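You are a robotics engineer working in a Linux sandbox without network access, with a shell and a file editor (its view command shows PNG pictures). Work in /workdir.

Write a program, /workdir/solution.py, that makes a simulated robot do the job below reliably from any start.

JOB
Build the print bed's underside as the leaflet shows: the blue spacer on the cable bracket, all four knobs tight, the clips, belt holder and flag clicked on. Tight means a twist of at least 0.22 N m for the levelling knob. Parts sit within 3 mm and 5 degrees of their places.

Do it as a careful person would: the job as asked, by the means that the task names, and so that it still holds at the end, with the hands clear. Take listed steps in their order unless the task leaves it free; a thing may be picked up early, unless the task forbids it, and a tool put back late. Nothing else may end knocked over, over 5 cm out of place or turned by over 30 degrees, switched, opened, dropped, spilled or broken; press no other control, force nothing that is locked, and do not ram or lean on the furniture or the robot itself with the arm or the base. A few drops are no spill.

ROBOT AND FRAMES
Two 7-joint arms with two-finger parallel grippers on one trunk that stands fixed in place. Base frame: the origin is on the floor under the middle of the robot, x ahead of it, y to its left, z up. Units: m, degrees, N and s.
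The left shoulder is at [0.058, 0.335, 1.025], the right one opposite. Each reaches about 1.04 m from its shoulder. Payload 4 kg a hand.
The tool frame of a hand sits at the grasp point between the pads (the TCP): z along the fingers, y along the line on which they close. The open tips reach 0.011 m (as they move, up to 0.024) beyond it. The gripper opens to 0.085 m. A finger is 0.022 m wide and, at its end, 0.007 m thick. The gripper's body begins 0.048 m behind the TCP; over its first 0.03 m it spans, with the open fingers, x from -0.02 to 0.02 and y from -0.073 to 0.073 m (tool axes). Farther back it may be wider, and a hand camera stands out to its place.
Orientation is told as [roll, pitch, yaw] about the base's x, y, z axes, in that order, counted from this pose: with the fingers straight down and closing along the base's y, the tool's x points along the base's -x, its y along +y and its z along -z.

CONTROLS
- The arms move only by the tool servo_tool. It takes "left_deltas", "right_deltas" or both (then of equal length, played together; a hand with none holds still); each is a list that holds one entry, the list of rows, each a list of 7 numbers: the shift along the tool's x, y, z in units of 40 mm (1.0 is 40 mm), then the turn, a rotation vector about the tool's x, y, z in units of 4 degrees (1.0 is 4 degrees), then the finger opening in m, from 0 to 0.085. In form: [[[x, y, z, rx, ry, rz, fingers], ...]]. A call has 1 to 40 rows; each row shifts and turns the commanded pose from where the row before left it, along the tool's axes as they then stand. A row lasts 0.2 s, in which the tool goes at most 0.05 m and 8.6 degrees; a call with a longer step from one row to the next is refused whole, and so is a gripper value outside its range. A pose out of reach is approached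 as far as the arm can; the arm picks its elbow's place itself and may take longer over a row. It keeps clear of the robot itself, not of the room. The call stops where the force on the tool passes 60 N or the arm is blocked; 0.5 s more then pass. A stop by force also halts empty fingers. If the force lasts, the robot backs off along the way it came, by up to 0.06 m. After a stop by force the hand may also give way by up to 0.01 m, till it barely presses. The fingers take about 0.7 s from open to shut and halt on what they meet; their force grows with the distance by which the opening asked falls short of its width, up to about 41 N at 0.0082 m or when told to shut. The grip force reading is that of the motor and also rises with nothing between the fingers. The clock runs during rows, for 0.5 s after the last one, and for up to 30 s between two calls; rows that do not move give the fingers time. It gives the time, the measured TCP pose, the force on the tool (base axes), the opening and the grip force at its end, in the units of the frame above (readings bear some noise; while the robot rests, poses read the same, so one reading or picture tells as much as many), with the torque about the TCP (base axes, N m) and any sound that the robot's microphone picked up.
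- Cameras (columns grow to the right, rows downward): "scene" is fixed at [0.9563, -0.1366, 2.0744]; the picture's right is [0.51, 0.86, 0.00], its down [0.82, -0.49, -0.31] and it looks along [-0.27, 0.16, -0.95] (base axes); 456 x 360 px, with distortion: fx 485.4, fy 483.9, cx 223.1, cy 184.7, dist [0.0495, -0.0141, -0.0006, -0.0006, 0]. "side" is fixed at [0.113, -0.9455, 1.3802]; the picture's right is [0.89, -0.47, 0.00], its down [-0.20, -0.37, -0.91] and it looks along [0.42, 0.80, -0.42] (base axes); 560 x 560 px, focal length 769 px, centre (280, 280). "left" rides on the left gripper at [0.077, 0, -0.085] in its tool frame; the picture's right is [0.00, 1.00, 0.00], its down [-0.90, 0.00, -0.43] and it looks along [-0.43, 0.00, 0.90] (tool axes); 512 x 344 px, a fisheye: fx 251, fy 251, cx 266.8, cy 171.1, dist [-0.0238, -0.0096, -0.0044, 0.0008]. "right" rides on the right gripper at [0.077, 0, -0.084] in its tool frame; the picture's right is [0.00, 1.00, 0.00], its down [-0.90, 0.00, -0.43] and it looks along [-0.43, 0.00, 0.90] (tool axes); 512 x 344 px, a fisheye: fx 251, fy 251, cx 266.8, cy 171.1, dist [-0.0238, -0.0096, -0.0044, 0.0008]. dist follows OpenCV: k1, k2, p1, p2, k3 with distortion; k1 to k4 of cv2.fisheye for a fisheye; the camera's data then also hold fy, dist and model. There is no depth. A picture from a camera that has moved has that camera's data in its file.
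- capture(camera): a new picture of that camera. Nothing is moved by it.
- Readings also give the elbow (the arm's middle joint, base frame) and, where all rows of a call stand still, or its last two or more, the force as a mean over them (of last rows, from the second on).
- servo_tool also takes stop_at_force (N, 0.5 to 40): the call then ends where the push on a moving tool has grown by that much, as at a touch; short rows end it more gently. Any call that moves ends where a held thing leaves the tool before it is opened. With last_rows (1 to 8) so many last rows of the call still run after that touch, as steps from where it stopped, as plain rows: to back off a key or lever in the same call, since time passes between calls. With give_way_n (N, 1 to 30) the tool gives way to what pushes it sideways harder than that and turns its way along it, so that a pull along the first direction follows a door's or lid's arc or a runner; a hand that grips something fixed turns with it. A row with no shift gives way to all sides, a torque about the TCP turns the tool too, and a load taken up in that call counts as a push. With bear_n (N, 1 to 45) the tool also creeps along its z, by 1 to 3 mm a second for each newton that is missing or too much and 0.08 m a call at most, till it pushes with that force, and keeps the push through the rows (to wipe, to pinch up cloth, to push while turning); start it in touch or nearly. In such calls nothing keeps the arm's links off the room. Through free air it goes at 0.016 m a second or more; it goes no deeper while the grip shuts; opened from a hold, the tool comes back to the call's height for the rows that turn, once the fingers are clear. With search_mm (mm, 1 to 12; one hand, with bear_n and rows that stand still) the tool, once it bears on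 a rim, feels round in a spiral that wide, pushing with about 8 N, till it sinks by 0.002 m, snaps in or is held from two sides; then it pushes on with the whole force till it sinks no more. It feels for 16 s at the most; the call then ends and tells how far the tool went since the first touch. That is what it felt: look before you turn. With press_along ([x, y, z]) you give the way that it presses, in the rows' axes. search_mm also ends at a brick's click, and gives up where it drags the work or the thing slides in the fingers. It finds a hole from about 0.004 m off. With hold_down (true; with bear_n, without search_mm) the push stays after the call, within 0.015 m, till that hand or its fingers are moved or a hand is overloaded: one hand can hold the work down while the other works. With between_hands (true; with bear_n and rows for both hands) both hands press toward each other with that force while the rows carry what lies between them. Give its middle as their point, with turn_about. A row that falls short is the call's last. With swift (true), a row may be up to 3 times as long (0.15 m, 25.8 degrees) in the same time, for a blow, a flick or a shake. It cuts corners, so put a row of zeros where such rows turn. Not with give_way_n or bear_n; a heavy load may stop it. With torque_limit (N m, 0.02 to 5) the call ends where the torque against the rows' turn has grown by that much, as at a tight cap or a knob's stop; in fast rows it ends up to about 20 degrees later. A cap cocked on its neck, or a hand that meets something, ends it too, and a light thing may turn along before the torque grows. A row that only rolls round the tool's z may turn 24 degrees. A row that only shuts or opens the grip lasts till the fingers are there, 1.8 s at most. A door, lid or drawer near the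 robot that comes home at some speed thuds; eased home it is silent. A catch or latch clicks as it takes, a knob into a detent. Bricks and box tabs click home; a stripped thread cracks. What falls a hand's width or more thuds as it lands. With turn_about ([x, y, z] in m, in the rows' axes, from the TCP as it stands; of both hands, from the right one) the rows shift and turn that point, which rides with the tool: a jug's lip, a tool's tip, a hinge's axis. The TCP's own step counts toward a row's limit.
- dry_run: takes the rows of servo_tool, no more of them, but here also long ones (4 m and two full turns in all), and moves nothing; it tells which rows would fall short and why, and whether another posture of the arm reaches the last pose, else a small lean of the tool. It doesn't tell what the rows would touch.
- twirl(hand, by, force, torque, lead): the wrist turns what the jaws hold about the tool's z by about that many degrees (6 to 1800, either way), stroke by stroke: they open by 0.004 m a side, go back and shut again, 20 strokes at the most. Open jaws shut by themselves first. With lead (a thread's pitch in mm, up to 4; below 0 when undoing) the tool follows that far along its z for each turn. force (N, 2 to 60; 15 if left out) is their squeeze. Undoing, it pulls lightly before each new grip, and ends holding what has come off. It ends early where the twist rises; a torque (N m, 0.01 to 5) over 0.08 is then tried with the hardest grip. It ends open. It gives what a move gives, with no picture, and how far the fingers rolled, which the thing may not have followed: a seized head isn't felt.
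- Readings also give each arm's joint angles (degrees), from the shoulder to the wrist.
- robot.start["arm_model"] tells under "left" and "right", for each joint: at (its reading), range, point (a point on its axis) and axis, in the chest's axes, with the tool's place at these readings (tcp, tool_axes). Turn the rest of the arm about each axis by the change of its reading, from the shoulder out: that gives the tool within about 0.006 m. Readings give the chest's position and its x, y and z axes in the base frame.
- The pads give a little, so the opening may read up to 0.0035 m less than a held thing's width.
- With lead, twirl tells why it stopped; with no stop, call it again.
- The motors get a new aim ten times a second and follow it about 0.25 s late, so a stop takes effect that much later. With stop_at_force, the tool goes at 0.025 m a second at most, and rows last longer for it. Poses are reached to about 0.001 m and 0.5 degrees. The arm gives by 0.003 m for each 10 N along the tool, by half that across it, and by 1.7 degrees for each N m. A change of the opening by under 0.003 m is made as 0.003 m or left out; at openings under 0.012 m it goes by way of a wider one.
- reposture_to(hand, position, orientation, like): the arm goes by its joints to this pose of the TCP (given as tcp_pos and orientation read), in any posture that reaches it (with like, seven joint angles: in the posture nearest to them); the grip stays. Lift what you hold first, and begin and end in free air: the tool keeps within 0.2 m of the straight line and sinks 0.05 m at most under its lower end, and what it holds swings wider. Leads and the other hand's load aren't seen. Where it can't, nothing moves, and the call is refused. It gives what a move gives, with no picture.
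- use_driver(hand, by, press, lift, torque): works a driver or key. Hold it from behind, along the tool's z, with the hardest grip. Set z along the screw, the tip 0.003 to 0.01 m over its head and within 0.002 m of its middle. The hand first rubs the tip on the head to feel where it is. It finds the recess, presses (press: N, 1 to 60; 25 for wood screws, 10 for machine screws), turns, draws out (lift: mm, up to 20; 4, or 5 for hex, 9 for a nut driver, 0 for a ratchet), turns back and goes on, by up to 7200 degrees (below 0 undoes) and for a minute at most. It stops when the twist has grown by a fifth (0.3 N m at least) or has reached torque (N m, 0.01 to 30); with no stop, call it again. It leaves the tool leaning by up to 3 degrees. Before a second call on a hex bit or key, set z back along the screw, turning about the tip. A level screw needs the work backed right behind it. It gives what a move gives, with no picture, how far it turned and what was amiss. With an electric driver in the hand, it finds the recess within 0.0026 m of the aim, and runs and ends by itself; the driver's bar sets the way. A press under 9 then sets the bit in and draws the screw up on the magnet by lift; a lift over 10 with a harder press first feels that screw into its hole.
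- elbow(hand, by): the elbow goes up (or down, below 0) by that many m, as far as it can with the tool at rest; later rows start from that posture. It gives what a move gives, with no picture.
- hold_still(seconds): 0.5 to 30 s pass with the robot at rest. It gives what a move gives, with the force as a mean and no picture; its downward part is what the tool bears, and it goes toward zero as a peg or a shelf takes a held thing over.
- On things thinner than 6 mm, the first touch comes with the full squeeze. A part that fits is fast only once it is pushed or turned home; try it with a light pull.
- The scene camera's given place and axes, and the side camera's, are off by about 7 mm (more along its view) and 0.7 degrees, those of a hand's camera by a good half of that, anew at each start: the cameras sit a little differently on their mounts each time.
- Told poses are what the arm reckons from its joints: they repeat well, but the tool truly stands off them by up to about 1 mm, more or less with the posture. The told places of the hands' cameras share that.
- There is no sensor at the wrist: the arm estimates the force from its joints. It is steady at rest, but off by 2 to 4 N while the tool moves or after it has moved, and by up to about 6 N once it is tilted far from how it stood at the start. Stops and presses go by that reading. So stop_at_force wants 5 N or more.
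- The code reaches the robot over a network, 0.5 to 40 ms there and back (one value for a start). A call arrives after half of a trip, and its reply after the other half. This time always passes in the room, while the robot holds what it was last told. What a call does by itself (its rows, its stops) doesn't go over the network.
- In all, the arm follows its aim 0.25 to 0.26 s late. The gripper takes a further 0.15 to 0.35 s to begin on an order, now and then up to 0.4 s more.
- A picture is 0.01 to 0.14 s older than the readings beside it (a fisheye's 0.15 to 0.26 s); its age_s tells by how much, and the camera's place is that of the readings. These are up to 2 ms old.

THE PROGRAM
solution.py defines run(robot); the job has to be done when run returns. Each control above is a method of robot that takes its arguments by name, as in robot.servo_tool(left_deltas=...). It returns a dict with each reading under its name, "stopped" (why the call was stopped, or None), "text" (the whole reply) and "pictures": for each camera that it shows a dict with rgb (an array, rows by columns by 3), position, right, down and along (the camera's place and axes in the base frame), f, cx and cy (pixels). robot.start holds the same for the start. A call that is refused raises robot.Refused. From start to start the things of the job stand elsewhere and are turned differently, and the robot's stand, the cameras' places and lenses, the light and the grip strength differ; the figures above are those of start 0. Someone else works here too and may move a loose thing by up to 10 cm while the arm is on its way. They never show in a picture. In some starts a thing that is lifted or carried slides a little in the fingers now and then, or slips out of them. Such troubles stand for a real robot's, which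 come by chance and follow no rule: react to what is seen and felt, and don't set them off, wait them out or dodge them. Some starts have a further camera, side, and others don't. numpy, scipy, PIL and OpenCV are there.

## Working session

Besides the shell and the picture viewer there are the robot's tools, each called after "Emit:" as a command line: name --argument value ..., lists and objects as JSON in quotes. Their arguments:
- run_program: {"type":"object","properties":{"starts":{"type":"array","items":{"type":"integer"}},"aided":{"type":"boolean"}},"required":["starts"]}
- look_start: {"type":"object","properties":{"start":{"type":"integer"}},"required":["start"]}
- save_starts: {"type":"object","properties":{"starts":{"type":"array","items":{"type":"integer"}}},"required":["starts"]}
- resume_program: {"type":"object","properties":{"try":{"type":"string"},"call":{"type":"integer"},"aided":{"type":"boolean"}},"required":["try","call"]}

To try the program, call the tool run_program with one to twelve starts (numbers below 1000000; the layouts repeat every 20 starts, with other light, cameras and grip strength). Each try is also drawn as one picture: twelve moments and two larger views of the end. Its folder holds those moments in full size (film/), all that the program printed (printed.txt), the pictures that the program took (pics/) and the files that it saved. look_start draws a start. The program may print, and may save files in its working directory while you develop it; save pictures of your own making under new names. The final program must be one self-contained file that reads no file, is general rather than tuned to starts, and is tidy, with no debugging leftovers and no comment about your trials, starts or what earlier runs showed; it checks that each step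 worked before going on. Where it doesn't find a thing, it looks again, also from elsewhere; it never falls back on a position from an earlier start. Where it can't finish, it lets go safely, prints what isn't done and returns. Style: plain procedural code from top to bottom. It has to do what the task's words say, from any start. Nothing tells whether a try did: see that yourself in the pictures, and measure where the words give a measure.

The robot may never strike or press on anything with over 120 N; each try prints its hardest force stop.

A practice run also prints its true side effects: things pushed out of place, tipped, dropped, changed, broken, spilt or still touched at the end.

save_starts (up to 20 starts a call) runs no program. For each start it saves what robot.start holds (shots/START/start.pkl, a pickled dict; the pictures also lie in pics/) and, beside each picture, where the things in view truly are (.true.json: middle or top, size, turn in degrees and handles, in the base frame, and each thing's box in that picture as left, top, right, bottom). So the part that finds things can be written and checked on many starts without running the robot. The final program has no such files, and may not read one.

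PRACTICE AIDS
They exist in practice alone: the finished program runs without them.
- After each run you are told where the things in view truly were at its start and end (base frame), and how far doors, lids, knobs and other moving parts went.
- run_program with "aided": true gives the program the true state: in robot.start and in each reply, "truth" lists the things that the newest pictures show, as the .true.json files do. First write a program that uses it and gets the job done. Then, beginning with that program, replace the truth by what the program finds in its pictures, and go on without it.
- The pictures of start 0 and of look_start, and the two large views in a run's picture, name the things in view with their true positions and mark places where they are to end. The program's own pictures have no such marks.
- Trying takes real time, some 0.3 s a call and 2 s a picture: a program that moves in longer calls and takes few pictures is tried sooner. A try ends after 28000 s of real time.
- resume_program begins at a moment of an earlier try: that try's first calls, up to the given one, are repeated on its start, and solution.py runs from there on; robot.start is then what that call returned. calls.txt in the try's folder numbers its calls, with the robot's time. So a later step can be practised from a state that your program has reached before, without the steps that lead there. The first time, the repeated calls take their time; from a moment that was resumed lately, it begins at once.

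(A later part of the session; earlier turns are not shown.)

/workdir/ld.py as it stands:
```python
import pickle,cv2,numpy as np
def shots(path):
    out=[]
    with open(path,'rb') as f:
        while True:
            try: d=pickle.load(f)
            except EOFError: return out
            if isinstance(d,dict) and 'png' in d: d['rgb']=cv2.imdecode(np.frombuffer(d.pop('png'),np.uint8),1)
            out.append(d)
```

```bash
cd /workdir && cat src/f_grip.py src/z_dev.py; cat o1.py x1.py build.py
```

```text
# ---------------------------------------------------------------- choosing a grip

def grip_on(kind, pose, yaw, pitch, roll=0.0):
    """The pose of the tool that holds the upright part, turned and leaned so against it."""
    part, axes = PARTS[kind], hand_axes(yaw, pitch, roll)
    tips = np.r_[part.get("grip", (0, 0)), part["low"] + 11 * abs(np.sin(np.radians(pitch)))] / 1000
    return pose @ frame(tips - axes[:, 2] * tip_reach(part["width"] / 1000), axes)


def grip_yaws(kind):
    return np.arange(0, 360, 180 if PARTS[kind]["period"] else 15) + PARTS[kind].get("across", 0)


def opening_for(width):
    """How far the fingers open to take a thing this wide."""
    return width + min(1.5 * width, 0.018)


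def hand_outline(opening):
    """Points on the fingers, their links, the gripper's body and its camera, in the tool's frame."""
    half, tip = opening * 500, tip_reach(opening) * 1000
    points = [(x, side * (half + out * thick), tip - back) for x in (-11, -5.5, 0, 5.5, 11) for out in (0, 0.5, 1)
              for back, thick in ((0, 7.5), (8, 11), (16, 15), (32, 17)) for side in BOTH]
    points += [(x, side * (half + out), tip - 40) for x in (-18, 0, 18) for out in (0, 15, 30) for side in BOTH]
    points += [(x, y, z) for y in (-24, -8, 8, 24) for x, z in ((-20, -48), (-38, -80), (60, -70), (80, -75), (98, -85))]
    return np.array(points) / 1000


def clearance(tool, opening, things):
    """How far the hand stays from these things."""
    points, least = apply(tool, hand_outline(opening)), 0.02
    for kind, pose in things:
        corners, local = MODELS[kind]["corners"], apply(inverse(pose), points)
        local = local[((local > corners.min(0) - least) & (local < corners.max(0) + least)).all(1)]
        for solid in MODELS[kind]["solids"] if len(local) else ():
            least = min(least, (local @ solid["normals"].T - solid["offsets"]).max(1).min())
    return least


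def crowding(tool, opening, things):
    return max(0.0, 0.004 - clearance(tool, opening, things)) * 8000


def neighbours(job, kind, pose):
    return [thing for thing in all_things(job) if length(middle_of(*thing) - middle_of(kind, pose)) > 0.004]


def plan_grip(job, kind, pose, goal, hands=HANDS):
    """Picks the hand and the grip that reach both the part and its place with the least lean and the most room."""
    part, things, best = PARTS[kind], neighbours(job, kind, pose), {"cost": np.inf}
    width, pose = part["width"] / 1000, level(pose)
    leans = product(range(-16, 37, 4), (0, -5, 5, -10, 10, -15, 15) if kind == "cable bracket" else (0,))
    options = [(abs(pitch) * (1.8 if pitch < 0 else 1) + 2 * abs(roll) + 6 * (hand != job["working"]), hand, pitch, roll)
               for pitch, roll in leans for hand in hands]
    for cost, hand, pitch, roll in sorted(options):
        if cost > best["cost"]:
            break
        now, higher = twist(job, hand, job["aim"][hand]), width * abs(np.sin(np.radians(roll)))
        takes = {yaw: raised(grip_on(kind, pose, yaw, pitch, roll), higher) for yaw in grip_yaws(kind)}
        takes = {yaw: tool for yaw, tool in takes.items() if reachable(job, hand, raised(tool, 0.015))}
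        puts = {yaw: raised(grip_on(kind, goal, yaw, pitch), higher) for yaw in grip_yaws(kind)}
        puts = {yaw: tool for yaw, tool in puts.items()
                if reachable(job, hand, raised(tool, part["entry"] / 1000 + HOVER))}
        if not takes or len(puts) < (7 if kind == "knob" else 1):
            continue
        best_twist = 160 + 110 * SIDE[hand] if kind == "knob" else 180      # a knob then has a long first stroke
        take_cost = {yaw: crowding(tool, opening_for(width), things) for yaw, tool in takes.items()}
        put_cost = {yaw: crowding(tool, width + RELEASE_BY, things) + 0.03 * abs(twist(job, hand, tool) - best_twist)
                    for yaw, tool in puts.items()}
        twists = {yaw: twist(job, hand, tool) for yaw, tool in puts.items()}
        for take, tool in takes.items():
            taking = twist(job, hand, tool)
            for put in puts if part["period"] < 360 else {take} & set(puts):
                total = cost + take_cost[take] + put_cost[put] + 0.01 * (abs(taking - now) + abs(taking - twists[put]))
                if total < best["cost"]:
                    best = {"cost": total, "hand": hand, "pose": pose, "width": width, "take": tool, "pitch": pitch,
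                            "crowding": take_cost[take], "held": inverse(puts[put]) @ goal}
    return best


def same_looks(kind, pose):
    """The poses in which a lying part looks just as it does in this one."""
    _, period = max(RESTS[kind], key=lambda rest: turn(*rest[0])[2] @ pose[2, :3])
    middle = middle_of(kind, pose)
    return [frame(middle, turn(z=yaw)) @ frame(-middle) @ pose for yaw in range(0, 360, max(period, 30))]


def low_grip(kind, pose, axes, ups):
    """The deepest grip round the part's middle that keeps the fingers off the floor, whichever of these ways is up."""
    corners = apply(pose, MODELS[kind]["corners"])
    width, tips = np.ptp(corners @ axes[:, 1]), middle_of(kind, pose) + 0.007 * axes[:, 2]
    for up in ups:
        tips = tips + up * max(0.0, (corners @ up).min() + 0.002 + 0.011 * abs(axes[:, 0] @ up) - tips @ up)
    return frame(tips - axes[:, 2] * tip_reach(width), axes), width


def plan_shift(job, kind, pose):
    """Picks a grip in which a part that has tipped over can be turned up, by a right angle at the most.

    Where there is none, or where the part stands upright but awkwardly, it picks one to move the part as it lies.
    """
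    things, tilt, best = neighbours(job, kind, pose), tilt_of(pose), {"cost": np.inf}
    options = []
    for lying in same_looks(kind, pose):
        sides = [lying[:3, k] for k in np.argsort(-np.ptp(MODELS[kind]["corners"], axis=0)) if abs(lying[2, k]) < 0.1]
        options += [(lying, side, 0) for side in sides]
        if tilt > 10:
            options.append((lying, np.cross(lying[:3, 2], UP) if tilt < 150 else sides[0], min(tilt, 90)))
    for (lying, side, angle), hand, sense, pitch in product(options, HANDS, BOTH, range(-30, 61, 10)):
        cost = 45 * (angle == 0) + 0.3 * abs(pitch - 15) + 6 * (hand != job["working"])
        if cost > best["cost"] or not -30 <= pitch + sense * angle <= 60:
            continue
        turning = spin(side / length(side) * angle)
        axes = hand_axes(np.degrees(np.arctan2(-sense * side[0], sense * side[1])), pitch)
        take, width = low_grip(kind, lying, axes, [UP, turning.T @ UP])
        if reachable(job, hand, raised(take, 0.015)):
            cost += crowding(take, opening_for(width), things)
            if cost < best["cost"]:
                best = {"cost": cost, "hand": hand, "pose": lying, "width": width, "take": take,
                        "held": inverse(take) @ lying, "turned": turning @ lying[:3, :3]}
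    return best


def plan_set_down(job, hand, axes):
    """Picks a free spot and a yaw at which to set the held part down, lying so. Gives the part's pose there."""
    (kind, held), things, best = job["held"], all_things(job), (np.inf, None)
    marks = np.vstack([apply(pose, MODELS[other]["points"]) for other, pose in things])[:, :2]
    heading = axes[:, 2] if 10 < tilt_of(axes) < 150 else axes @ turn(z=PARTS[kind].get("across", 0))[:, 0]
    for spot, yaw in product(job["free spots"], range(0, 360, 20)):
        pose = resting(kind, turn(z=yaw) @ axes, spot, job["bed"][2, 3])
        tool, inward = pose @ inverse(held), (job["shoulder"][hand] - spot)[:2]
        cost = 1500 * max(0.0, 0.05 - length(marks - spot[:2]).min()) + 20 * length(spot - job["aim"][hand][:3, 3])
        cost += 100 * max(0.0, length(inward) - 0.66) + 10 * (1 - (turn(z=yaw) @ heading)[:2] @ inward / length(inward))
        if cost < best[0] and reachable(job, hand, raised(tool, 0.015)):
            best = min(best, (cost + crowding(tool, job["width"] + RELEASE_BY, things), pose), key=lambda o: o[0])
    if best[1] is None:
        raise GiveUp(f"there is no room to set the {kind} down")
    return best[1]


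# ---------------------------------------------------------------- taking a part

def take(job, kind, plan):
    """Grips the part and notes how it sits in the hand."""
    hand, width = plan["hand"], plan["width"]
    job["opening"][hand], job["last seen"] = opening_for(width), middle_of(kind, plan["pose"])
    above = raised(plan["take"], 0.028)
    above = leaned(job, hand, above, above[:3, 3], ARM_REACH + 0.003)
    if job["working"] == hand and length((above - job["aim"][hand])[:2, 3]) < 0.02:
        travel(job, hand, above, job["aim"][hand][2, 3])
    else:
        go_free(job, hand, above, 0)
    for _ in range(2):
        if not move(job, hand, plan["take"], 0.005, 1, stop_at_force=10):
            break
    forget(job, job["last seen"])
    arrived = length((tool_pose(job, hand) - plan["take"])[:3, 3]) < 0.003
    if arrived:
        set_fingers(job, hand, 0.0)
    if not (arrived and -0.0042 < job["now"][hand + "_finger_gap"] - width < 0.0025):
        job["misses"].append(job["last seen"])
        raise Setback("the fingers didn't get hold of it" if arrived else "the fingers met something on the way down")
    miss = plan["take"][:3, :3].T @ (tool_pose(job, hand) - plan["take"])[:3, 3] * [1, 0, 1]
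    job["held"], job["width"] = (kind, shifted(plan["held"], -miss)), width
    if kind not in ("bearing", "carriage") and abs(floor_at(job, job["last seen"]) - job["bed"][2, 3]) < 0.001:
        job["free spots"].append(job["last seen"])


def carry(job, hand, goal, rest=3):
    """Takes the held part over everything else."""
    kind, held = job["held"]
    corners = apply(held, MODELS[kind]["corners"])
    below = max(-(corners @ pose[2, :3]).min() for pose in (job["aim"][hand], goal))
    travel(job, hand, goal, highest(job) + 0.009 + below, rest)


def let_go(job, hand):
    job["held"] = None
    set_fingers(job, hand, min(0.085, job["now"][hand + "_finger_gap"] + RELEASE_BY + 0.002))


def set_down(job, hand, axes):
    """Sets the held part down on the board, lying so."""
    kind, held = job["held"]
    pose = job["taken from"] if kind == "carriage" else plan_set_down(job, hand, axes)
    log('  set down', pstr(pose))  #DEV
    carry(job, hand, raised(pose @ inverse(held), 0.014), 0)
    for _ in range(2):
        move(job, hand, raised(pose @ inverse(held), -0.001), 0.004, stop_at_force=8)
        if height_over(job, hand, pose @ inverse(held)) < 0.003:
            break
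    let_go(job, hand)
    job["loose"].append((kind, pose, 0.7))


def shift_part(job, kind, pose):
    """Turns up a part that has tipped over, or moves it to where it can be taken."""
    pose = find_again(job, look_at(job, nearer_hand(job, pose[:3, 3]), middle_of(kind, pose), 0.18), kind, pose)
    if pose is not None:
        plan = plan_shift(job, kind, pose)
        if "hand" not in plan:
            raise GiveUp(f"the {kind} lies out of reach")
        log('  plan shift', plan["hand"], 'cost', round(plan["cost"], 1), pstr(pose), 'take', pstr(plan["take"]))  #DEV
        take(job, kind, plan)
        set_down(job, plan["hand"], plan["turned"])


def fetch(job, kind, goal):
    """Finds a part of this kind, measures it from just above and takes it. Gives the plan of the grip."""
    moved = 0
    for _ in range(12):
        poses = search_for(job, kind)
        plans = [plan_grip(job, kind, pose, goal) for pose in poses if tilt_of(pose) < 10]
        plan = min(plans, key=lambda plan: plan["cost"], default={})
        if kind in RESTS and ("hand" not in plan or plan["crowding"] > 32 and not moved):
            shift_part(job, kind, plan.get("pose", poses[0]))
            moved += 1
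            continue
        if "hand" not in plan:
            raise GiveUp(f"the {kind} lies out of reach")
        higher = 0.025 * min(misses_at(job, middle_of(kind, plan["pose"])), 2)       # out of the hand's own shadow
        hand, above = plan["hand"], raised(plan["take"], (0.1 if kind == "carriage" else 0.055) + higher)
        job["opening"][hand] = 0.085 if kind == "carriage" else opening_for(plan["width"])
        go_free(job, hand, leaned(job, hand, above, above[:3, 3]))
        pose = find_again(job, look(job, hand), kind, plan["pose"])
        plan = plan_grip(job, kind, pose, goal, [hand]) if pose is not None and tilt_of(pose) < 10 else {}
        if "hand" in plan:
            log('  plan', hand, 'pitch', plan["pitch"], 'cost', round(plan["cost"], 1), 'take', pstr(plan["take"]))  #DEV
            job["taken from"] = pose
            take(job, kind, plan)
            return plan
    raise GiveUp(f"the {kind} can't be taken")

import pickle
LF = open('log.txt', 'w')
DEV = {'n': 0, 'shots': []}


def log(*a):
    LF.write(' '.join(str(x) for x in a) + '\n'); LF.flush()


def mm(v):
    return np.round(np.array(v) * 1000, 1).tolist()


def pstr(P):
    return f"{mm(P[:3,3])} rpy {np.round(Rotation.from_matrix(P[:3,:3]).as_euler('xyz',degrees=True),1).tolist()}"


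def dev_call(job, control, a, r):
    DEV['n'] += 1
    if control in ('capture',):
        return
    hs = [h for h in HANDS if h + '_deltas' in a or a.get('hand') == h] or ['left']
    S = job['now']
    extra = {k: v for k, v in r.items() if k not in ('text', 'pictures', 'truth', 'stopped', 'time_s', 'chest position', 'chest axes') and not k.startswith(('left_', 'right_', 'stopped')) and 'allow a turn' not in k}
    opts = {k: v for k, v in a.items() if not k.endswith('_deltas') and k not in ('hand', 'press_along')}
    for h in hs:
        log(f"  [{DEV['n']}] t{S['time_s']} {h[0]}", '' if control == 'servo_tool' else control, len(a[h + '_deltas'][0]) if h + '_deltas' in a else '', opts or '', mm(S[h + '_tcp_pos']), S[h + '_orientation'], 'F', S[h + '_contact_force'], 'Tz', S[h + '_torque'][2], 'g', round(S[h + '_finger_gap'] * 1000, 1), S[h + '_finger_force'], 'q7', round(S[h + '_joint angles'][6]), 'STOP ' + r['stopped'][:90] if r['stopped'] else '', extra or '')


def dev_shot(shot, job=None):
    shot['n'] = DEV['n']
    log('   shot', DEV['n'], shot['hand'])
    d = {k: v for k, v in shot.items() if k not in ('tone', 'hsv', 'clear', 'rgb')}
    d['png'] = cv2.imencode('.png', shot['rgb'])[1].tobytes()
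    if job:
        d['job'] = {k: job.get(k) for k in ('held', 'bed', 'fitted', 'loose', 'mount', 'shoulder')}
    with open('shots.pkl', 'ab') as f:
        pickle.dump(d, f)


def dev_truth(job, *names):
    if 'truth' in job['robot'].start:
        r = call(job, 'capture', camera='scene')
        log('    truth', [(t['name'], t['centre'], t['yaw'], t['tilt']) for t in r.get('truth', []) if any(n.split()[-1] in t['name'] for n in names)])


def dev_save(job):
    with open('states.pkl', 'ab') as f:
        pickle.dump((DEV['n'], {k: v for k, v in job.items() if k not in ('robot', 'now')}), f)


RESUME = None


def dev_order(job):
    pass


def dev_steps(job):
    if RESUME:
        n, state = pickle.loads(bytes.fromhex(RESUME))
        job.update(state); DEV['n'] = n
    else:
        calibrate_cameras(job)
    dev_order(job)
    return STEPS[len(job['fitted']):]


def dev_order(job):
    k = int(abs(job["mount"]["left"][0, 3]) * 1e7) % 4
    STEPS[:] = STEPS[:6] + STEPS[10:] + [STEPS[6 + k]]


def dev_order(job):
    STEPS[:] = STEPS[:6] + STEPS[10:]


def insert(job, hand, base, place):
    for dx, dy, dyaw in [(0,0,0),(0,0,1),(0,0,-1),(0,0,2),(0,0,-2),(.6,0,0),(-.6,0,0),(0,.6,0),(0,-.6,0),(1.3,0,0),(-1.3,0,0),(0,1.3,0),(0,-1.3,0),(0,2.2,0),(2.2,0,0)]:
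        home = line_up(job, hand, base, place @ frame((dx/1000, dy/1000, 0), turn(z=dyaw)))
        entry = PARTS[job["held"][0]]["entry"] / 1000
        move(job, hand, raised(home, entry + 0.0025), 0.003, 1)
        aim = shifted(home, -0.5 * (tool_pose(job, hand) - home)[:3, 3] * [1, 1, 0])
        move(job, hand, raised(aim, entry + 0.001), 0.003)
        move(job, hand, raised(aim, -0.002), 0.004, stop_at_force=7)
        s = [mm((tool_pose(job, hand) - home)[:3, 3])]
        for force in (10, 16, 3):
            push(job, hand, force)
            s.append(mm((tool_pose(job, hand) - home)[:3, 3]))
        log('EXP', dx, dy, dyaw, s, job['heard'])
        if snapped(job):
            break
        move(job, hand, raised(job["aim"][hand], 0.012), 0.004)
    raise GiveUp('done')
"""build.py [final | RUN STEP]"""
import sys,re,pickle,glob
from ld import shots
src=''.join(open(f).read() for f in sorted(glob.glob('src/[a-y]_*.py')))
if sys.argv[1:]==['final']:
    src=''.join(l.replace('#FINAL ','') for l in src.splitlines(True) if not l.rstrip().endswith('#DEV'))
else:
    src+=open('src/z_dev.py').read()
    if len(sys.argv)>2 and sys.argv[1]!="-":
        st=[s for s in shots(f'runs/{sys.argv[1]}/states.pkl') if len(s[1]['fitted'])==int(sys.argv[2])][0]
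        src=src.replace('RESUME = None',f'RESUME = "{pickle.dumps(st).hex()}"'); print('resume at call',st[0])
    for f in sys.argv[3:]: src+=open(f).read()
open('solution.py','w').write(src); compile(src,'solution.py','exec'); print(len(src.splitlines()),'lines')
```

```bash
cd /workdir && cat src/g_fit.py
```

```text
# ---------------------------------------------------------------- putting a part in its place

def measure_held(job, shot):
    """Measures how the part sits in the fingers. If it shows far from where it was taken, it has slid down."""
    kind, held = job["held"]
    guess, tool = shot["tool"] @ held, shot["tool"]
    about = frame(apply(tool, UP * 0.018), turn(z=yaw_of(tool[:3, :3] @ FINGERS_DOWN)))
    pose, support = fit(shot, kind, guess, about, [0.6, 0.4, 0.15, 0.2, 0.4, 0.4], reaches=REACHES[2:])
    change = inverse(about) @ pose @ inverse(guess) @ about
    log('   held', round(support, 2), pstr(change))  #DEV
    if support > 0.35 and abs(change[0, 3]) < 0.0013 and tilt_of(change) < 1.5:
        pose = small_move(np.r_[change[:3, 3] * 1000, spin_of(change[:3, :3])] * 0.55, about) @ guess
    else:
        best = 0.28
        for tip, drop in product((0, -8, 8, -16, 16), (0, 3, 6, 9)):
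            start = small_move(np.array([0, 0, -drop, 0, tip, 0.0]), about) @ guess
            other, support = fit(shot, kind, start, about, [0.3, 0.4, 2, 0.3, 2, 0.4], reaches=REACHES[2:])
            if support - 0.006 * abs(tip) > best:
                pose, best = other, support - 0.006 * abs(tip)
        log('   held slid', round(best, 2), pstr(inverse(about) @ pose @ inverse(guess) @ about))  #DEV
        if best == 0.28:
            raise Setback("it doesn't sit in the fingers as it should")
    job["held"] = (kind, inverse(tool) @ pose)


def line_up(job, hand, base, place):
    """Brings the held part over its place and looks. Gives the pose of the tool with which the part is home."""
    kind = job["held"][0]
    height = PARTS[kind]["entry"] / 1000 + HOVER
    home = base_pose(job, base) @ place @ inverse(job["held"][1])
    for _ in range(3):
        carry(job, hand, leaned(job, hand, raised(home, height), home[:3, 3], ARM_REACH + 0.006))
        shot = look(job, hand)
        measure_held(job, shot)
        pose = follow(job, shot, base, [(kind, shot["tool"] @ job["held"][1])])
        if pose is None:
            raise Setback("the bed isn't where it was")
        before, home = home, pose @ place @ inverse(job["held"][1])
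        if stretch(job, hand, raised(home, height)) > ARM_REACH + 0.008:
            raise Setback("the hand doesn't reach its place with this grip")
        if length((home - before)[:3, 3]) < 0.004:
            break
    return home


def height_over(job, hand, home):
    return (tool_pose(job, hand) - home)[2, 3]


def feel_in(job, hand, home):
    """Lowers the held part into its place, feeling round for it if it meets a rim. Tells whether it is in."""
    part = PARTS[job["held"][0]]
    entry, play_below = part["entry"] / 1000, 0.002 if part.get("clicks") else 0.001
    deep = min(entry / 2, 0.008)
    move(job, hand, raised(home, entry + 0.0025), 0.003, 1)
    aim = shifted(home, -0.5 * (tool_pose(job, hand) - home)[:3, 3] * [1, 1, 0])
    move(job, hand, raised(aim, entry + 0.001), 0.003)
    for force in (7, 11):
        move(job, hand, raised(aim, -0.002), 0.004, stop_at_force=force)
        log('   down', force, 'off', mm((tool_pose(job, hand) - home)[:3, 3]), 'entry', mm(entry))  #DEV
        if height_over(job, hand, home) < min(entry / 4, play_below):
            return True
    if part.get("tight") and press_in(job, hand, home, entry):
        return True
    if height_over(job, hand, home) > deep / 2:
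        push(job, hand, 9, search_mm=2.5)
        log('   searched off', mm((tool_pose(job, hand) - home)[:3, 3]))  #DEV
    if length((tool_pose(job, hand) - home)[:2, 3]) > 0.005:
        return False
    return press_in(job, hand, home, entry) if part.get("tight") else height_over(job, hand, home) < deep


def press_in(job, hand, home, entry):
    """Tells whether a part that is tight all the way gives under a firm push."""
    for force in (14, 24):
        push(job, hand, force)
        log('   pressed', force, 'off', mm((tool_pose(job, hand) - home)[:3, 3]))  #DEV
        if snapped(job) or height_over(job, hand, home) < entry - 0.002:
            return True
    ease_off(job, hand)
    return False


def insert(job, hand, base, place):
    """Gets the held part into its place."""
    for _ in range(3):
        home = line_up(job, hand, base, place)
        if feel_in(job, hand, home):
            return
        kind, held = job["held"]
        early = height_over(job, hand, home) - PARTS[kind]["entry"] / 1000
        if 0.001 < early < 0.008:
            job["held"] = (kind, shifted(held, -early * home[2, :3]))
        move(job, hand, raised(job["aim"][hand], max(HOVER - early, HOVER)), 0.008)
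    raise Setback("it doesn't go into its place")


def snapped(job):
    return "snap" in job["heard"] or "click" in job["heard"]


def click_home(job, hand):
    """Presses harder and harder until the snap is heard."""
    for force in (16, 24, 32, 40, 45, 45):
        if not snapped(job) and force > job["now"][hand + "_contact_force"][2] - 2:
            push(job, hand, force)
    ease_off(job, hand)
    return snapped(job)


# ---------------------------------------------------------------- tightening a knob

def plan_stroke(job, hand, knob, pitches):
    """The lean and the first and last yaw of a long clockwise stroke that the arm can make round the knob."""
    x, y, _ = knob[:3, 3] - job["shoulder"][hand]
    yaws = np.sort(np.degrees(np.arctan2(y, x)) + SIDE[hand] * np.arange(40, 281, 4))[::-1]
    strokes = []
    for pitch in pitches:
        run = []
        for yaw in yaws:
            run = run + [yaw] if reachable(job, hand, grip_on("knob", knob, yaw, pitch)) else []
            if run:
                first = run[max(0, len(run) - 56)]
                strokes.append((first - yaw - 3 * abs(pitch), pitch, first, yaw))
    if not strokes:
        raise Setback("the hand doesn't reach round the knob")
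    return max(strokes)[1:]


def arc(knob, start, end, step):
    """The grips round the knob from one yaw and pitch to another."""
    span = length(np.subtract(end, start))
    count = int(span / (8.4 if start[1] or end[1] else step)) + 1
    return [grip_on("knob", knob, yaw, pitch) for yaw, pitch in np.linspace(start, end, count + 1)[1:]]


def yaw_after(job, hand, last):
    return last + (yaw_of(tool_pose(job, hand)[:3, :3] @ FINGERS_DOWN) - last + 60) % 360 - 60


def turn_stroke(job, hand, knob, pitch, last):
    """Turns the gripped knob clockwise, to the stroke's end or until it is tight. Tells whether it is.

    After a stop by torque the reading is useless, so the twist is then read off short plain steps.
    """
    stopped, high = None, 0
    for _ in range(40):
        yaw = yaw_after(job, hand, last)
        if yaw - last < 3:
            break
        stepping = stopped or job["now"][hand + "_torque"][2] > SNUG
        if stepping:
            stopped = play(job, hand, arc(knob, (yaw, pitch), (max(last, yaw - 7), pitch), 4))
        else:
            stopped = play(job, hand, arc(knob, (yaw, pitch), (last, pitch), 12), torque_limit=0.35)
        if "crack" in job["heard"]:
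            raise GiveUp("a knob's thread has stripped")
        if job["now"][hand + "_finger_gap"] < 0.03:
            raise Setback("the fingers slipped off it")
        torque = job["now"][hand + "_torque"][2]
        high = high + 1 if torque > TIGHT else 0
        if high == 3 or high == 2 and torque > TIGHT + 0.2 or torque > TIGHT + 0.35:
            return True
    return False


def screw_down(job, hand, pitch):
    """Turns the gripped knob, which sits on its screw, stroke by stroke. Tells whether it has come tight."""
    knob = frame((tool_pose(job, hand) @ job["held"][1])[:3, 3])
    seat = job["bed"][2, 3] + KNOB_DOWN / 1000
    last, turned, job["held"] = plan_stroke(job, hand, knob, [pitch])[2], 0.0, None
    while turned < 3400:
        first = yaw_after(job, hand, last)
        tight = turn_stroke(job, hand, raised(knob, -0.0015 * (turned < 300)), pitch, last)
        end = (yaw_after(job, hand, last), pitch)
        turned += first - end[0]
        set_fingers(job, hand, 0.035 + RELEASE_BY)
        if tight:
            log('   tight after', round(turned))  #DEV
            return True
        knob = level(knob, max(seat, knob[2, 3] - (first - end[0]) / 360 * THREAD_PITCH))
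        pitch, first, last = plan_stroke(job, hand, knob, range(0, 33, 4))
        play(job, hand, arc(knob, end, end, 23) + arc(knob, end, (first, pitch), 23))
        set_fingers(job, hand, 0.0)
        if not 0.03 < job["now"][hand + "_finger_gap"] < 0.038:
            raise Setback("the knob isn't on its screw")
    return False


# ---------------------------------------------------------------- the job

def sits_right(kind, off):
    return (off is not None and length(off[:2, 3]) < 0.0022 and off[2, 3] < 0.003
            and (abs(yaw_of(off)) < 3 or not PARTS[kind]["period"]))


def inspect(job, kind, base, place):
    """Looks at a part's place. Gives how the part stands against it, or None if it isn't there."""
    for turned in (30, 120):
        point = middle_of(kind, base_pose(job, base) @ place)
        shot = look_at(job, nearer_hand(job, point), point, 0.19, turned)
        if follow(job, shot, base) is None:
            find_bed_again(job)
        else:
            off = find_in_place(job, shot, kind, base, place)
            if off is not None:
                return off
    return None


def take_in_place(job, kind, goal, off):
    """Grips a part that is on its place but not home, and brings it there. Gives the plan of the grip."""
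    pose = goal @ level(off, 0.0)
    plan = plan_grip(job, kind, pose, pose)
    if "hand" not in plan:
        raise GiveUp(f"the {kind} is out of reach")
    plan["held"] = inverse(plan["take"]) @ pose
    take(job, kind, plan)
    job["in place"] = True
    if kind != "knob":
        move(job, plan["hand"], goal @ inverse(job["held"][1]), 0.002, stop_at_force=10)
    return plan


def fit_part(job, kind, base, place, off):
    """Puts a part in its place and makes it fast. Gives how it then stands against its place."""
    if off is None:
        rest = place @ at_mm(0, 0, KNOB_ON_TIP - KNOB_DOWN) if kind == "knob" else place
        plan = fetch(job, kind, base_pose(job, base) @ rest)
        job["heard"], job["fast"] = "", False
        insert(job, plan["hand"], base, rest)
        job["in place"] = True
    else:
        plan = take_in_place(job, kind, base_pose(job, base) @ place, off)
    hand, job["last seen"] = plan["hand"], (base_pose(job, base) @ place)[:3, 3]
    if kind == "knob":
        job["fast"] = screw_down(job, hand, plan["pitch"])
    else:
        job["fast"] = not PARTS[kind].get("clicks") or click_home(job, hand)
        log('   home off', mm((tool_pose(job, hand) @ job["held"][1] - base_pose(job, base) @ place)[:3, 3]), job["heard"])  #DEV
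        let_go(job, hand)
    above = raised(job["aim"][hand], 0.09 if kind == "carriage" else 0.05)
    move(job, hand, leaned(job, hand, above, above[:3, 3]), 0.012, 3)
    return find_in_place(job, look(job, hand), kind, base, place)


def back_off(job):
    """After a setback: frees the working hand, without dropping what it still holds."""
    hand = job["working"]
    if hand is None:
        return
    if job["held"] and job["now"][hand + "_finger_gap"] > 0.002 and not job["in place"]:
        kind, held = job["held"]
        axes = (tool_pose(job, hand) @ held)[:3, :3]
        rest = max((turn(*rest) for rest, _ in RESTS.get(kind, [((0, 0), 0)])), key=lambda rest: rest[2] @ axes[2])
        try:
            set_down(job, hand, turn(z=yaw_of(axes @ rest.T)) @ rest)
        except (Setback, GiveUp) as trouble:
            print(f"{kind}: {trouble}")
    if job["held"]:
        job["last seen"] = tool_pose(job, hand)[:3, 3] * [1, 1, 0] + UP * job["bed"][2, 3]
    if job["opening"][hand] == 0:
        let_go(job, hand)
    job["held"], job["in place"] = None, False


def do_step(job, kind, base, place):
    """Fits one part, and tries again until it is seen to sit right and has been felt or heard to be fast."""
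    job["last seen"], job["fast"] = None, not PARTS[kind].get("clicks") and kind != "knob"
    for attempt in range(8):
        try:
            off = inspect(job, kind, base, place) if attempt else None
            if not (job["fast"] and sits_right(kind, off)):
                off = fit_part(job, kind, base, place, off)
            if not (job["fast"] and sits_right(kind, off)):
                raise Setback("it isn't home")
            job["fitted"].append((kind, BASES[base] @ place))
            job["in place"] = False
            return
        except Setback as trouble:
            print(f"{kind}: {trouble}; trying again")
            log('  SETBACK', trouble)  #DEV
            back_off(job)
            dev_truth(job, kind)  #DEV
    raise GiveUp(f"the {kind} couldn't be fitted")


def straighten_bracket(job):
    """The bracket can swing on its screw until a knob clamps it."""
    kind, base, place = STEPS[0]
    for _ in range(3):
        try:
            off = inspect(job, kind, base, place)
            if off is None or abs(yaw_of(off)) < 2.5:
                return
            fit_part(job, kind, base, place, off)
        except Setback as trouble:
            print(f"{kind}: {trouble}; trying again")
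        back_off(job)


WORK_AREA = (0.2, 0.48)             # how far from the bed's middle, along its x and y, loose parts are looked for
SURE = 0.55                         # the merit from which a find is trusted
HOVER = 0.005                       # a held part is measured this far above where it can first touch
RELEASE_BY = 0.009                  # how much wider than a part the fingers open to let it go
CARRIAGE_HEIGHT, KNOB_ON_TIP, KNOB_DOWN = 22.0, 31.0, 26.0
THREAD_PITCH = 0.0007
SNUG, TIGHT = 0.3, 0.43             # N m as read, which can be 0.2 more than the knob's twist
BASES = {"bed": np.eye(4), "carriage": at_mm(0, 0, CARRIAGE_HEIGHT)}
STEPS = [
    ("cable bracket", "bed", at_mm(*SCREWS[0], 0)),
    ("blue spacer", "bed", at_mm(*SCREWS[0], 8)),
    *[("red spacer", "bed", at_mm(*screw, BED_TOP)) for screw in SCREWS[1:]],
    ("carriage", "bed", BASES["carriage"]),
    *[("knob", "bed", at_mm(*screw, KNOB_DOWN)) for screw in SCREWS],
    *[("bearing", "carriage", at_mm(*seat, 5.5)) for seat in SEATS],
    *[("clip", "carriage", at_mm(*seat, 4)) for seat in SEATS],
    ("belt holder", "carriage", at_mm(0, 0, 4)),
    ("flag", "carriage", at_mm(*FLAG_TAB, 4)),
]


def run(robot):
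    start = robot.start
    job = {"robot": robot, "now": start, "heard": "", "working": None, "held": None, "last seen": None,
           "bed": None, "fitted": [], "loose": [], "free spots": [], "misses": [], "in place": False,
           "mount": dict.fromkeys(HANDS, np.eye(4)),
           "opening": dict.fromkeys(HANDS, 0.085),
           "shoulder": {hand: np.add(start["arm_model"][hand]["point"][1], start["chest position"]) for hand in HANDS}}
    job["aim"] = {hand: tool_pose(job, hand) for hand in HANDS}
    try:
        for kind, base, place in dev_steps(job):  #DEV
            log('STEP', len(job["fitted"]), kind, 'call', DEV['n'], 't', job["now"]["time_s"]); dev_save(job)  #DEV
            do_step(job, kind, base, place)  #DEV
            if kind == "carriage":  #DEV
                straighten_bracket(job)  #DEV
        #FINAL calibrate_cameras(job)
        #FINAL for kind, base, place in STEPS:
        #FINAL     do_step(job, kind, base, place)
        #FINAL     if kind == "carriage":
        #FINAL         straighten_bracket(job)
    except (GiveUp, Setback) as trouble:
        print("Stopped:", trouble)
        log('GAVE UP', trouble)  #DEV
        back_off(job)
    park(job)
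    left = [kind for kind, _, _ in STEPS[len(job["fitted"]):]]
    print("Not fitted: " + ", ".join(left) if left else "All parts are fitted.")
```

```bash
cd /workdir; cat evd.py; cat ev.sh sh.sh; time python evd.py pale 2
```

```text
"""evaluate spot() on the labelled shots: python evd.py colour [stride] [extra.py]"""
exec(open('tb.py').read())
import sys,collections
from multiprocessing import Pool
for f in sys.argv[3:]: exec(open(f).read())
COL=sys.argv[1].split(',')
DS=pickle.load(open('tmp/ds.pkl','rb'))[::int(sys.argv[2])]
KNOWN=globals().get('KNOWN',lambda s:[])
def one(i):
    s=dict(DS[i]); s['rgb']=cv2.imdecode(np.frombuffer(s['png'],np.uint8),1); j=s['job']
    develop(s,j['mount'][s['hand']]); eye=s['camera'][:3,3]
    asm=[(k,j['bed']@p) for k,p in j['fitted']]+[t for t in s['there'] if t[0]=='carriage']
    z=j['bed'][2,3]
    def floor(p):
        if p is None: return z
        x,y,_=abs(apply(inverse(j['bed']),p)); return z+.004*(max(x,y)<.09)
    mid=cast(s,[s['cx'],s['cy']],z); rows=[]
    for col in COL:
        F=spot(s,col,floor,asm,KNOWN(s),lambda at:length((at-mid)[:2])<.2 and (abs(apply(inverse(j['bed']),at))[:2]<(.2,.48)).all()); used=set()
        for k,M in s['there']:
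            if k=='carriage' or PARTS[k]['colour']!=col: continue
            px=project(s,apply(M,MODELS[k]['corners'])); P=middle_of(k,M)
            vis=in_picture(s,px).all() and s['clear'][tuple(np.int32(px).T[::-1])].all() and length((P-mid)[:2])<.18
            near=[(q,f) for q,f in enumerate(F) if length((middle_of(*f[:2])-P)[:2])<.014]
            used|={q for q,_ in near}
            if vis:
                f=max((x[1] for x in near),key=lambda x:x[2]) if near else None
                ok=f is not None and f[0]==k and tilt_of(f[1])<10
                rows.append(('T',k,i,round(length(P-eye),2),f and round(f[2],2),ok,f and (middle_of(*f[:2])-P)*1000,f and wrap(yaw_of(f[1])-yaw_of(M),PARTS[k]["period"] or 1),f,P))
        rows+=[('F',f[0],i,round(length(f[1][:3,3]-eye),2),round(f[2],2),False,middle_of(*f[:2])*1000,tilt_of(f[1]),f) for q,f in enumerate(F) if q not in used]
    return rows
t=time.time()
with Pool(2) as p: R=sum(p.map(one,range(len(DS)),8),[])
pickle.dump((R,int(sys.argv[2])),open('tmp/evd.pkl','wb'))
print('time/shot',round((time.time()-t)/len(DS)*2,2))
for k in PARTS:
    for nm,lo,hi in (('near',0,.215),('far',.215,1)):
        T=[r for r in R if r[0]=='T' and r[1]==k and lo<=r[3]<hi]
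        if not T: continue
        good=[r for r in T if r[5]]; 
        e=np.array([length(r[6][:2]) for r in good]); y=np.array([abs(r[7]) for r in good]); m=np.array([r[4] for r in good])
        print(f"{k:13s}{nm:5s} n {len(T):3d} miss {sum(r[4] is None for r in T):3d} wrong {sum(r[4] is not None and not r[5] for r in T):3d}", f"merit p5/50 {np.percentile(m,5):.2f} {np.median(m):.2f} <.5: {(m<.5).sum()} err p50/95 {np.median(e):.1f} {np.percentile(e,95):.1f} >3.5: {(e>3.5).sum()} yaw>5: {(y>5).sum()}" if good else '')
    Fs=[r for r in R if r[0]=='F' and r[1]==k]
    if Fs:
        c=collections.defaultdict(list)
        for r in Fs: c[tuple(np.round(r[6][:2]/25).astype(int)*25)].append(r[4])
        print('   false',len(Fs),[(int(a),int(b),len(v),float(max(v))) for (a,b),v in sorted(c.items(),key=lambda t:-max(t[1]))][:9])
#!/bin/bash
# ev.sh RUN fromstep tostep : the events of a run
awk -v a=$2 -v b=$3 '/^STEP/{n=$2} n>=a&&n<=b' runs/$1/log.txt | grep -vE "^  \[|   shot|     lift" | sed -E 's/ rpy / /g; s/, /,/g; s/np.float64//g; s/'"'"'//g; s/ +/ /g; s/-0\.0([],])/0\1/g; s/([0-9])\.0([],])/\1\2/g' | cut -c1-${4:-120}
#!/bin/bash
# sh.sh RUN from to : compact log lines of calls from..to
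awk -v a=$2 -v b=$3 '/^  \[[0-9]+\]/{n=substr($1,2)+0} n>=a&&n<=b' runs/$1/log.txt | sed -E "s/, /,/g; s/STOP stopped in row ([0-9]+) \((left|right) hand\): /S\1 /; s/'//g; s/torque_limit/tl/; s/stop_at_force/sf/; s/ +/ /g; s/the torque grew by.*/TQ/; s/np.float64//g" | cut -c1-${4:-135}
time/shot 0.51
bearing      near  n  14 miss   1 wrong   0 merit p5/50 0.64 0.78 <.5: 0 err p50/95 1.2 4.2 >3.5: 1 yaw>5: 0
bearing      far   n  10 miss   0 wrong   0 merit p5/50 0.40 0.67 <.5: 3 err p50/95 2.2 3.4 >3.5: 1 yaw>5: 1
   false 159 [(700, -300, 1, 0.66), (775, -300, 2, 0.61), (775, 100, 3, 0.5), (850, 325, 9, 0.5), (825, -100, 1, 0.5), (725, 150, 2, 0.48), (825, 225, 16, 0.48), (850, -175, 2, 0.47), (600, 50, 6, 0.45)]
flag         near  n   4 miss   0 wrong   0 merit p5/50 0.81 0.86 <.5: 0 err p50/95 0.6 1.0 >3.5: 0 yaw>5: 0
flag         far   n  27 miss   0 wrong   0 merit p5/50 0.75 0.85 <.5: 0 err p50/95 0.9 2.4 >3.5: 0 yaw>5: 0
   false 102 [(775, -275, 7, 0.54), (775, 225, 2, 0.52), (800, 150, 2, 0.52), (725, -125, 2, 0.5), (825, 225, 34, 0.47), (775, -200, 9, 0.46), (775, 50, 1, 0.46), (850, 325, 2, 0.45), (775, 200, 1, 0.44)]
real	0m42.403s
user	1m21.874s
sys	0m0.802s
```

```bash
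cd /workdir && python build.py && python lint.py 2>&1 | tail -12
```

```text
1669 lines
unused local kind in neighbours
unused local pose in neighbours
unused local hands in plan_grip
unused local things in plan_grip
unused local higher in plan_grip
unused local best_twist in plan_grip
unused local middle in same_looks
unused local knob in arc
unused local names in dev_truth
unused local job in dev_order
unused globals ['SCREW_TOP', 'make_model', 'run']
long lines [443, 1627, 1630, 1647]
```

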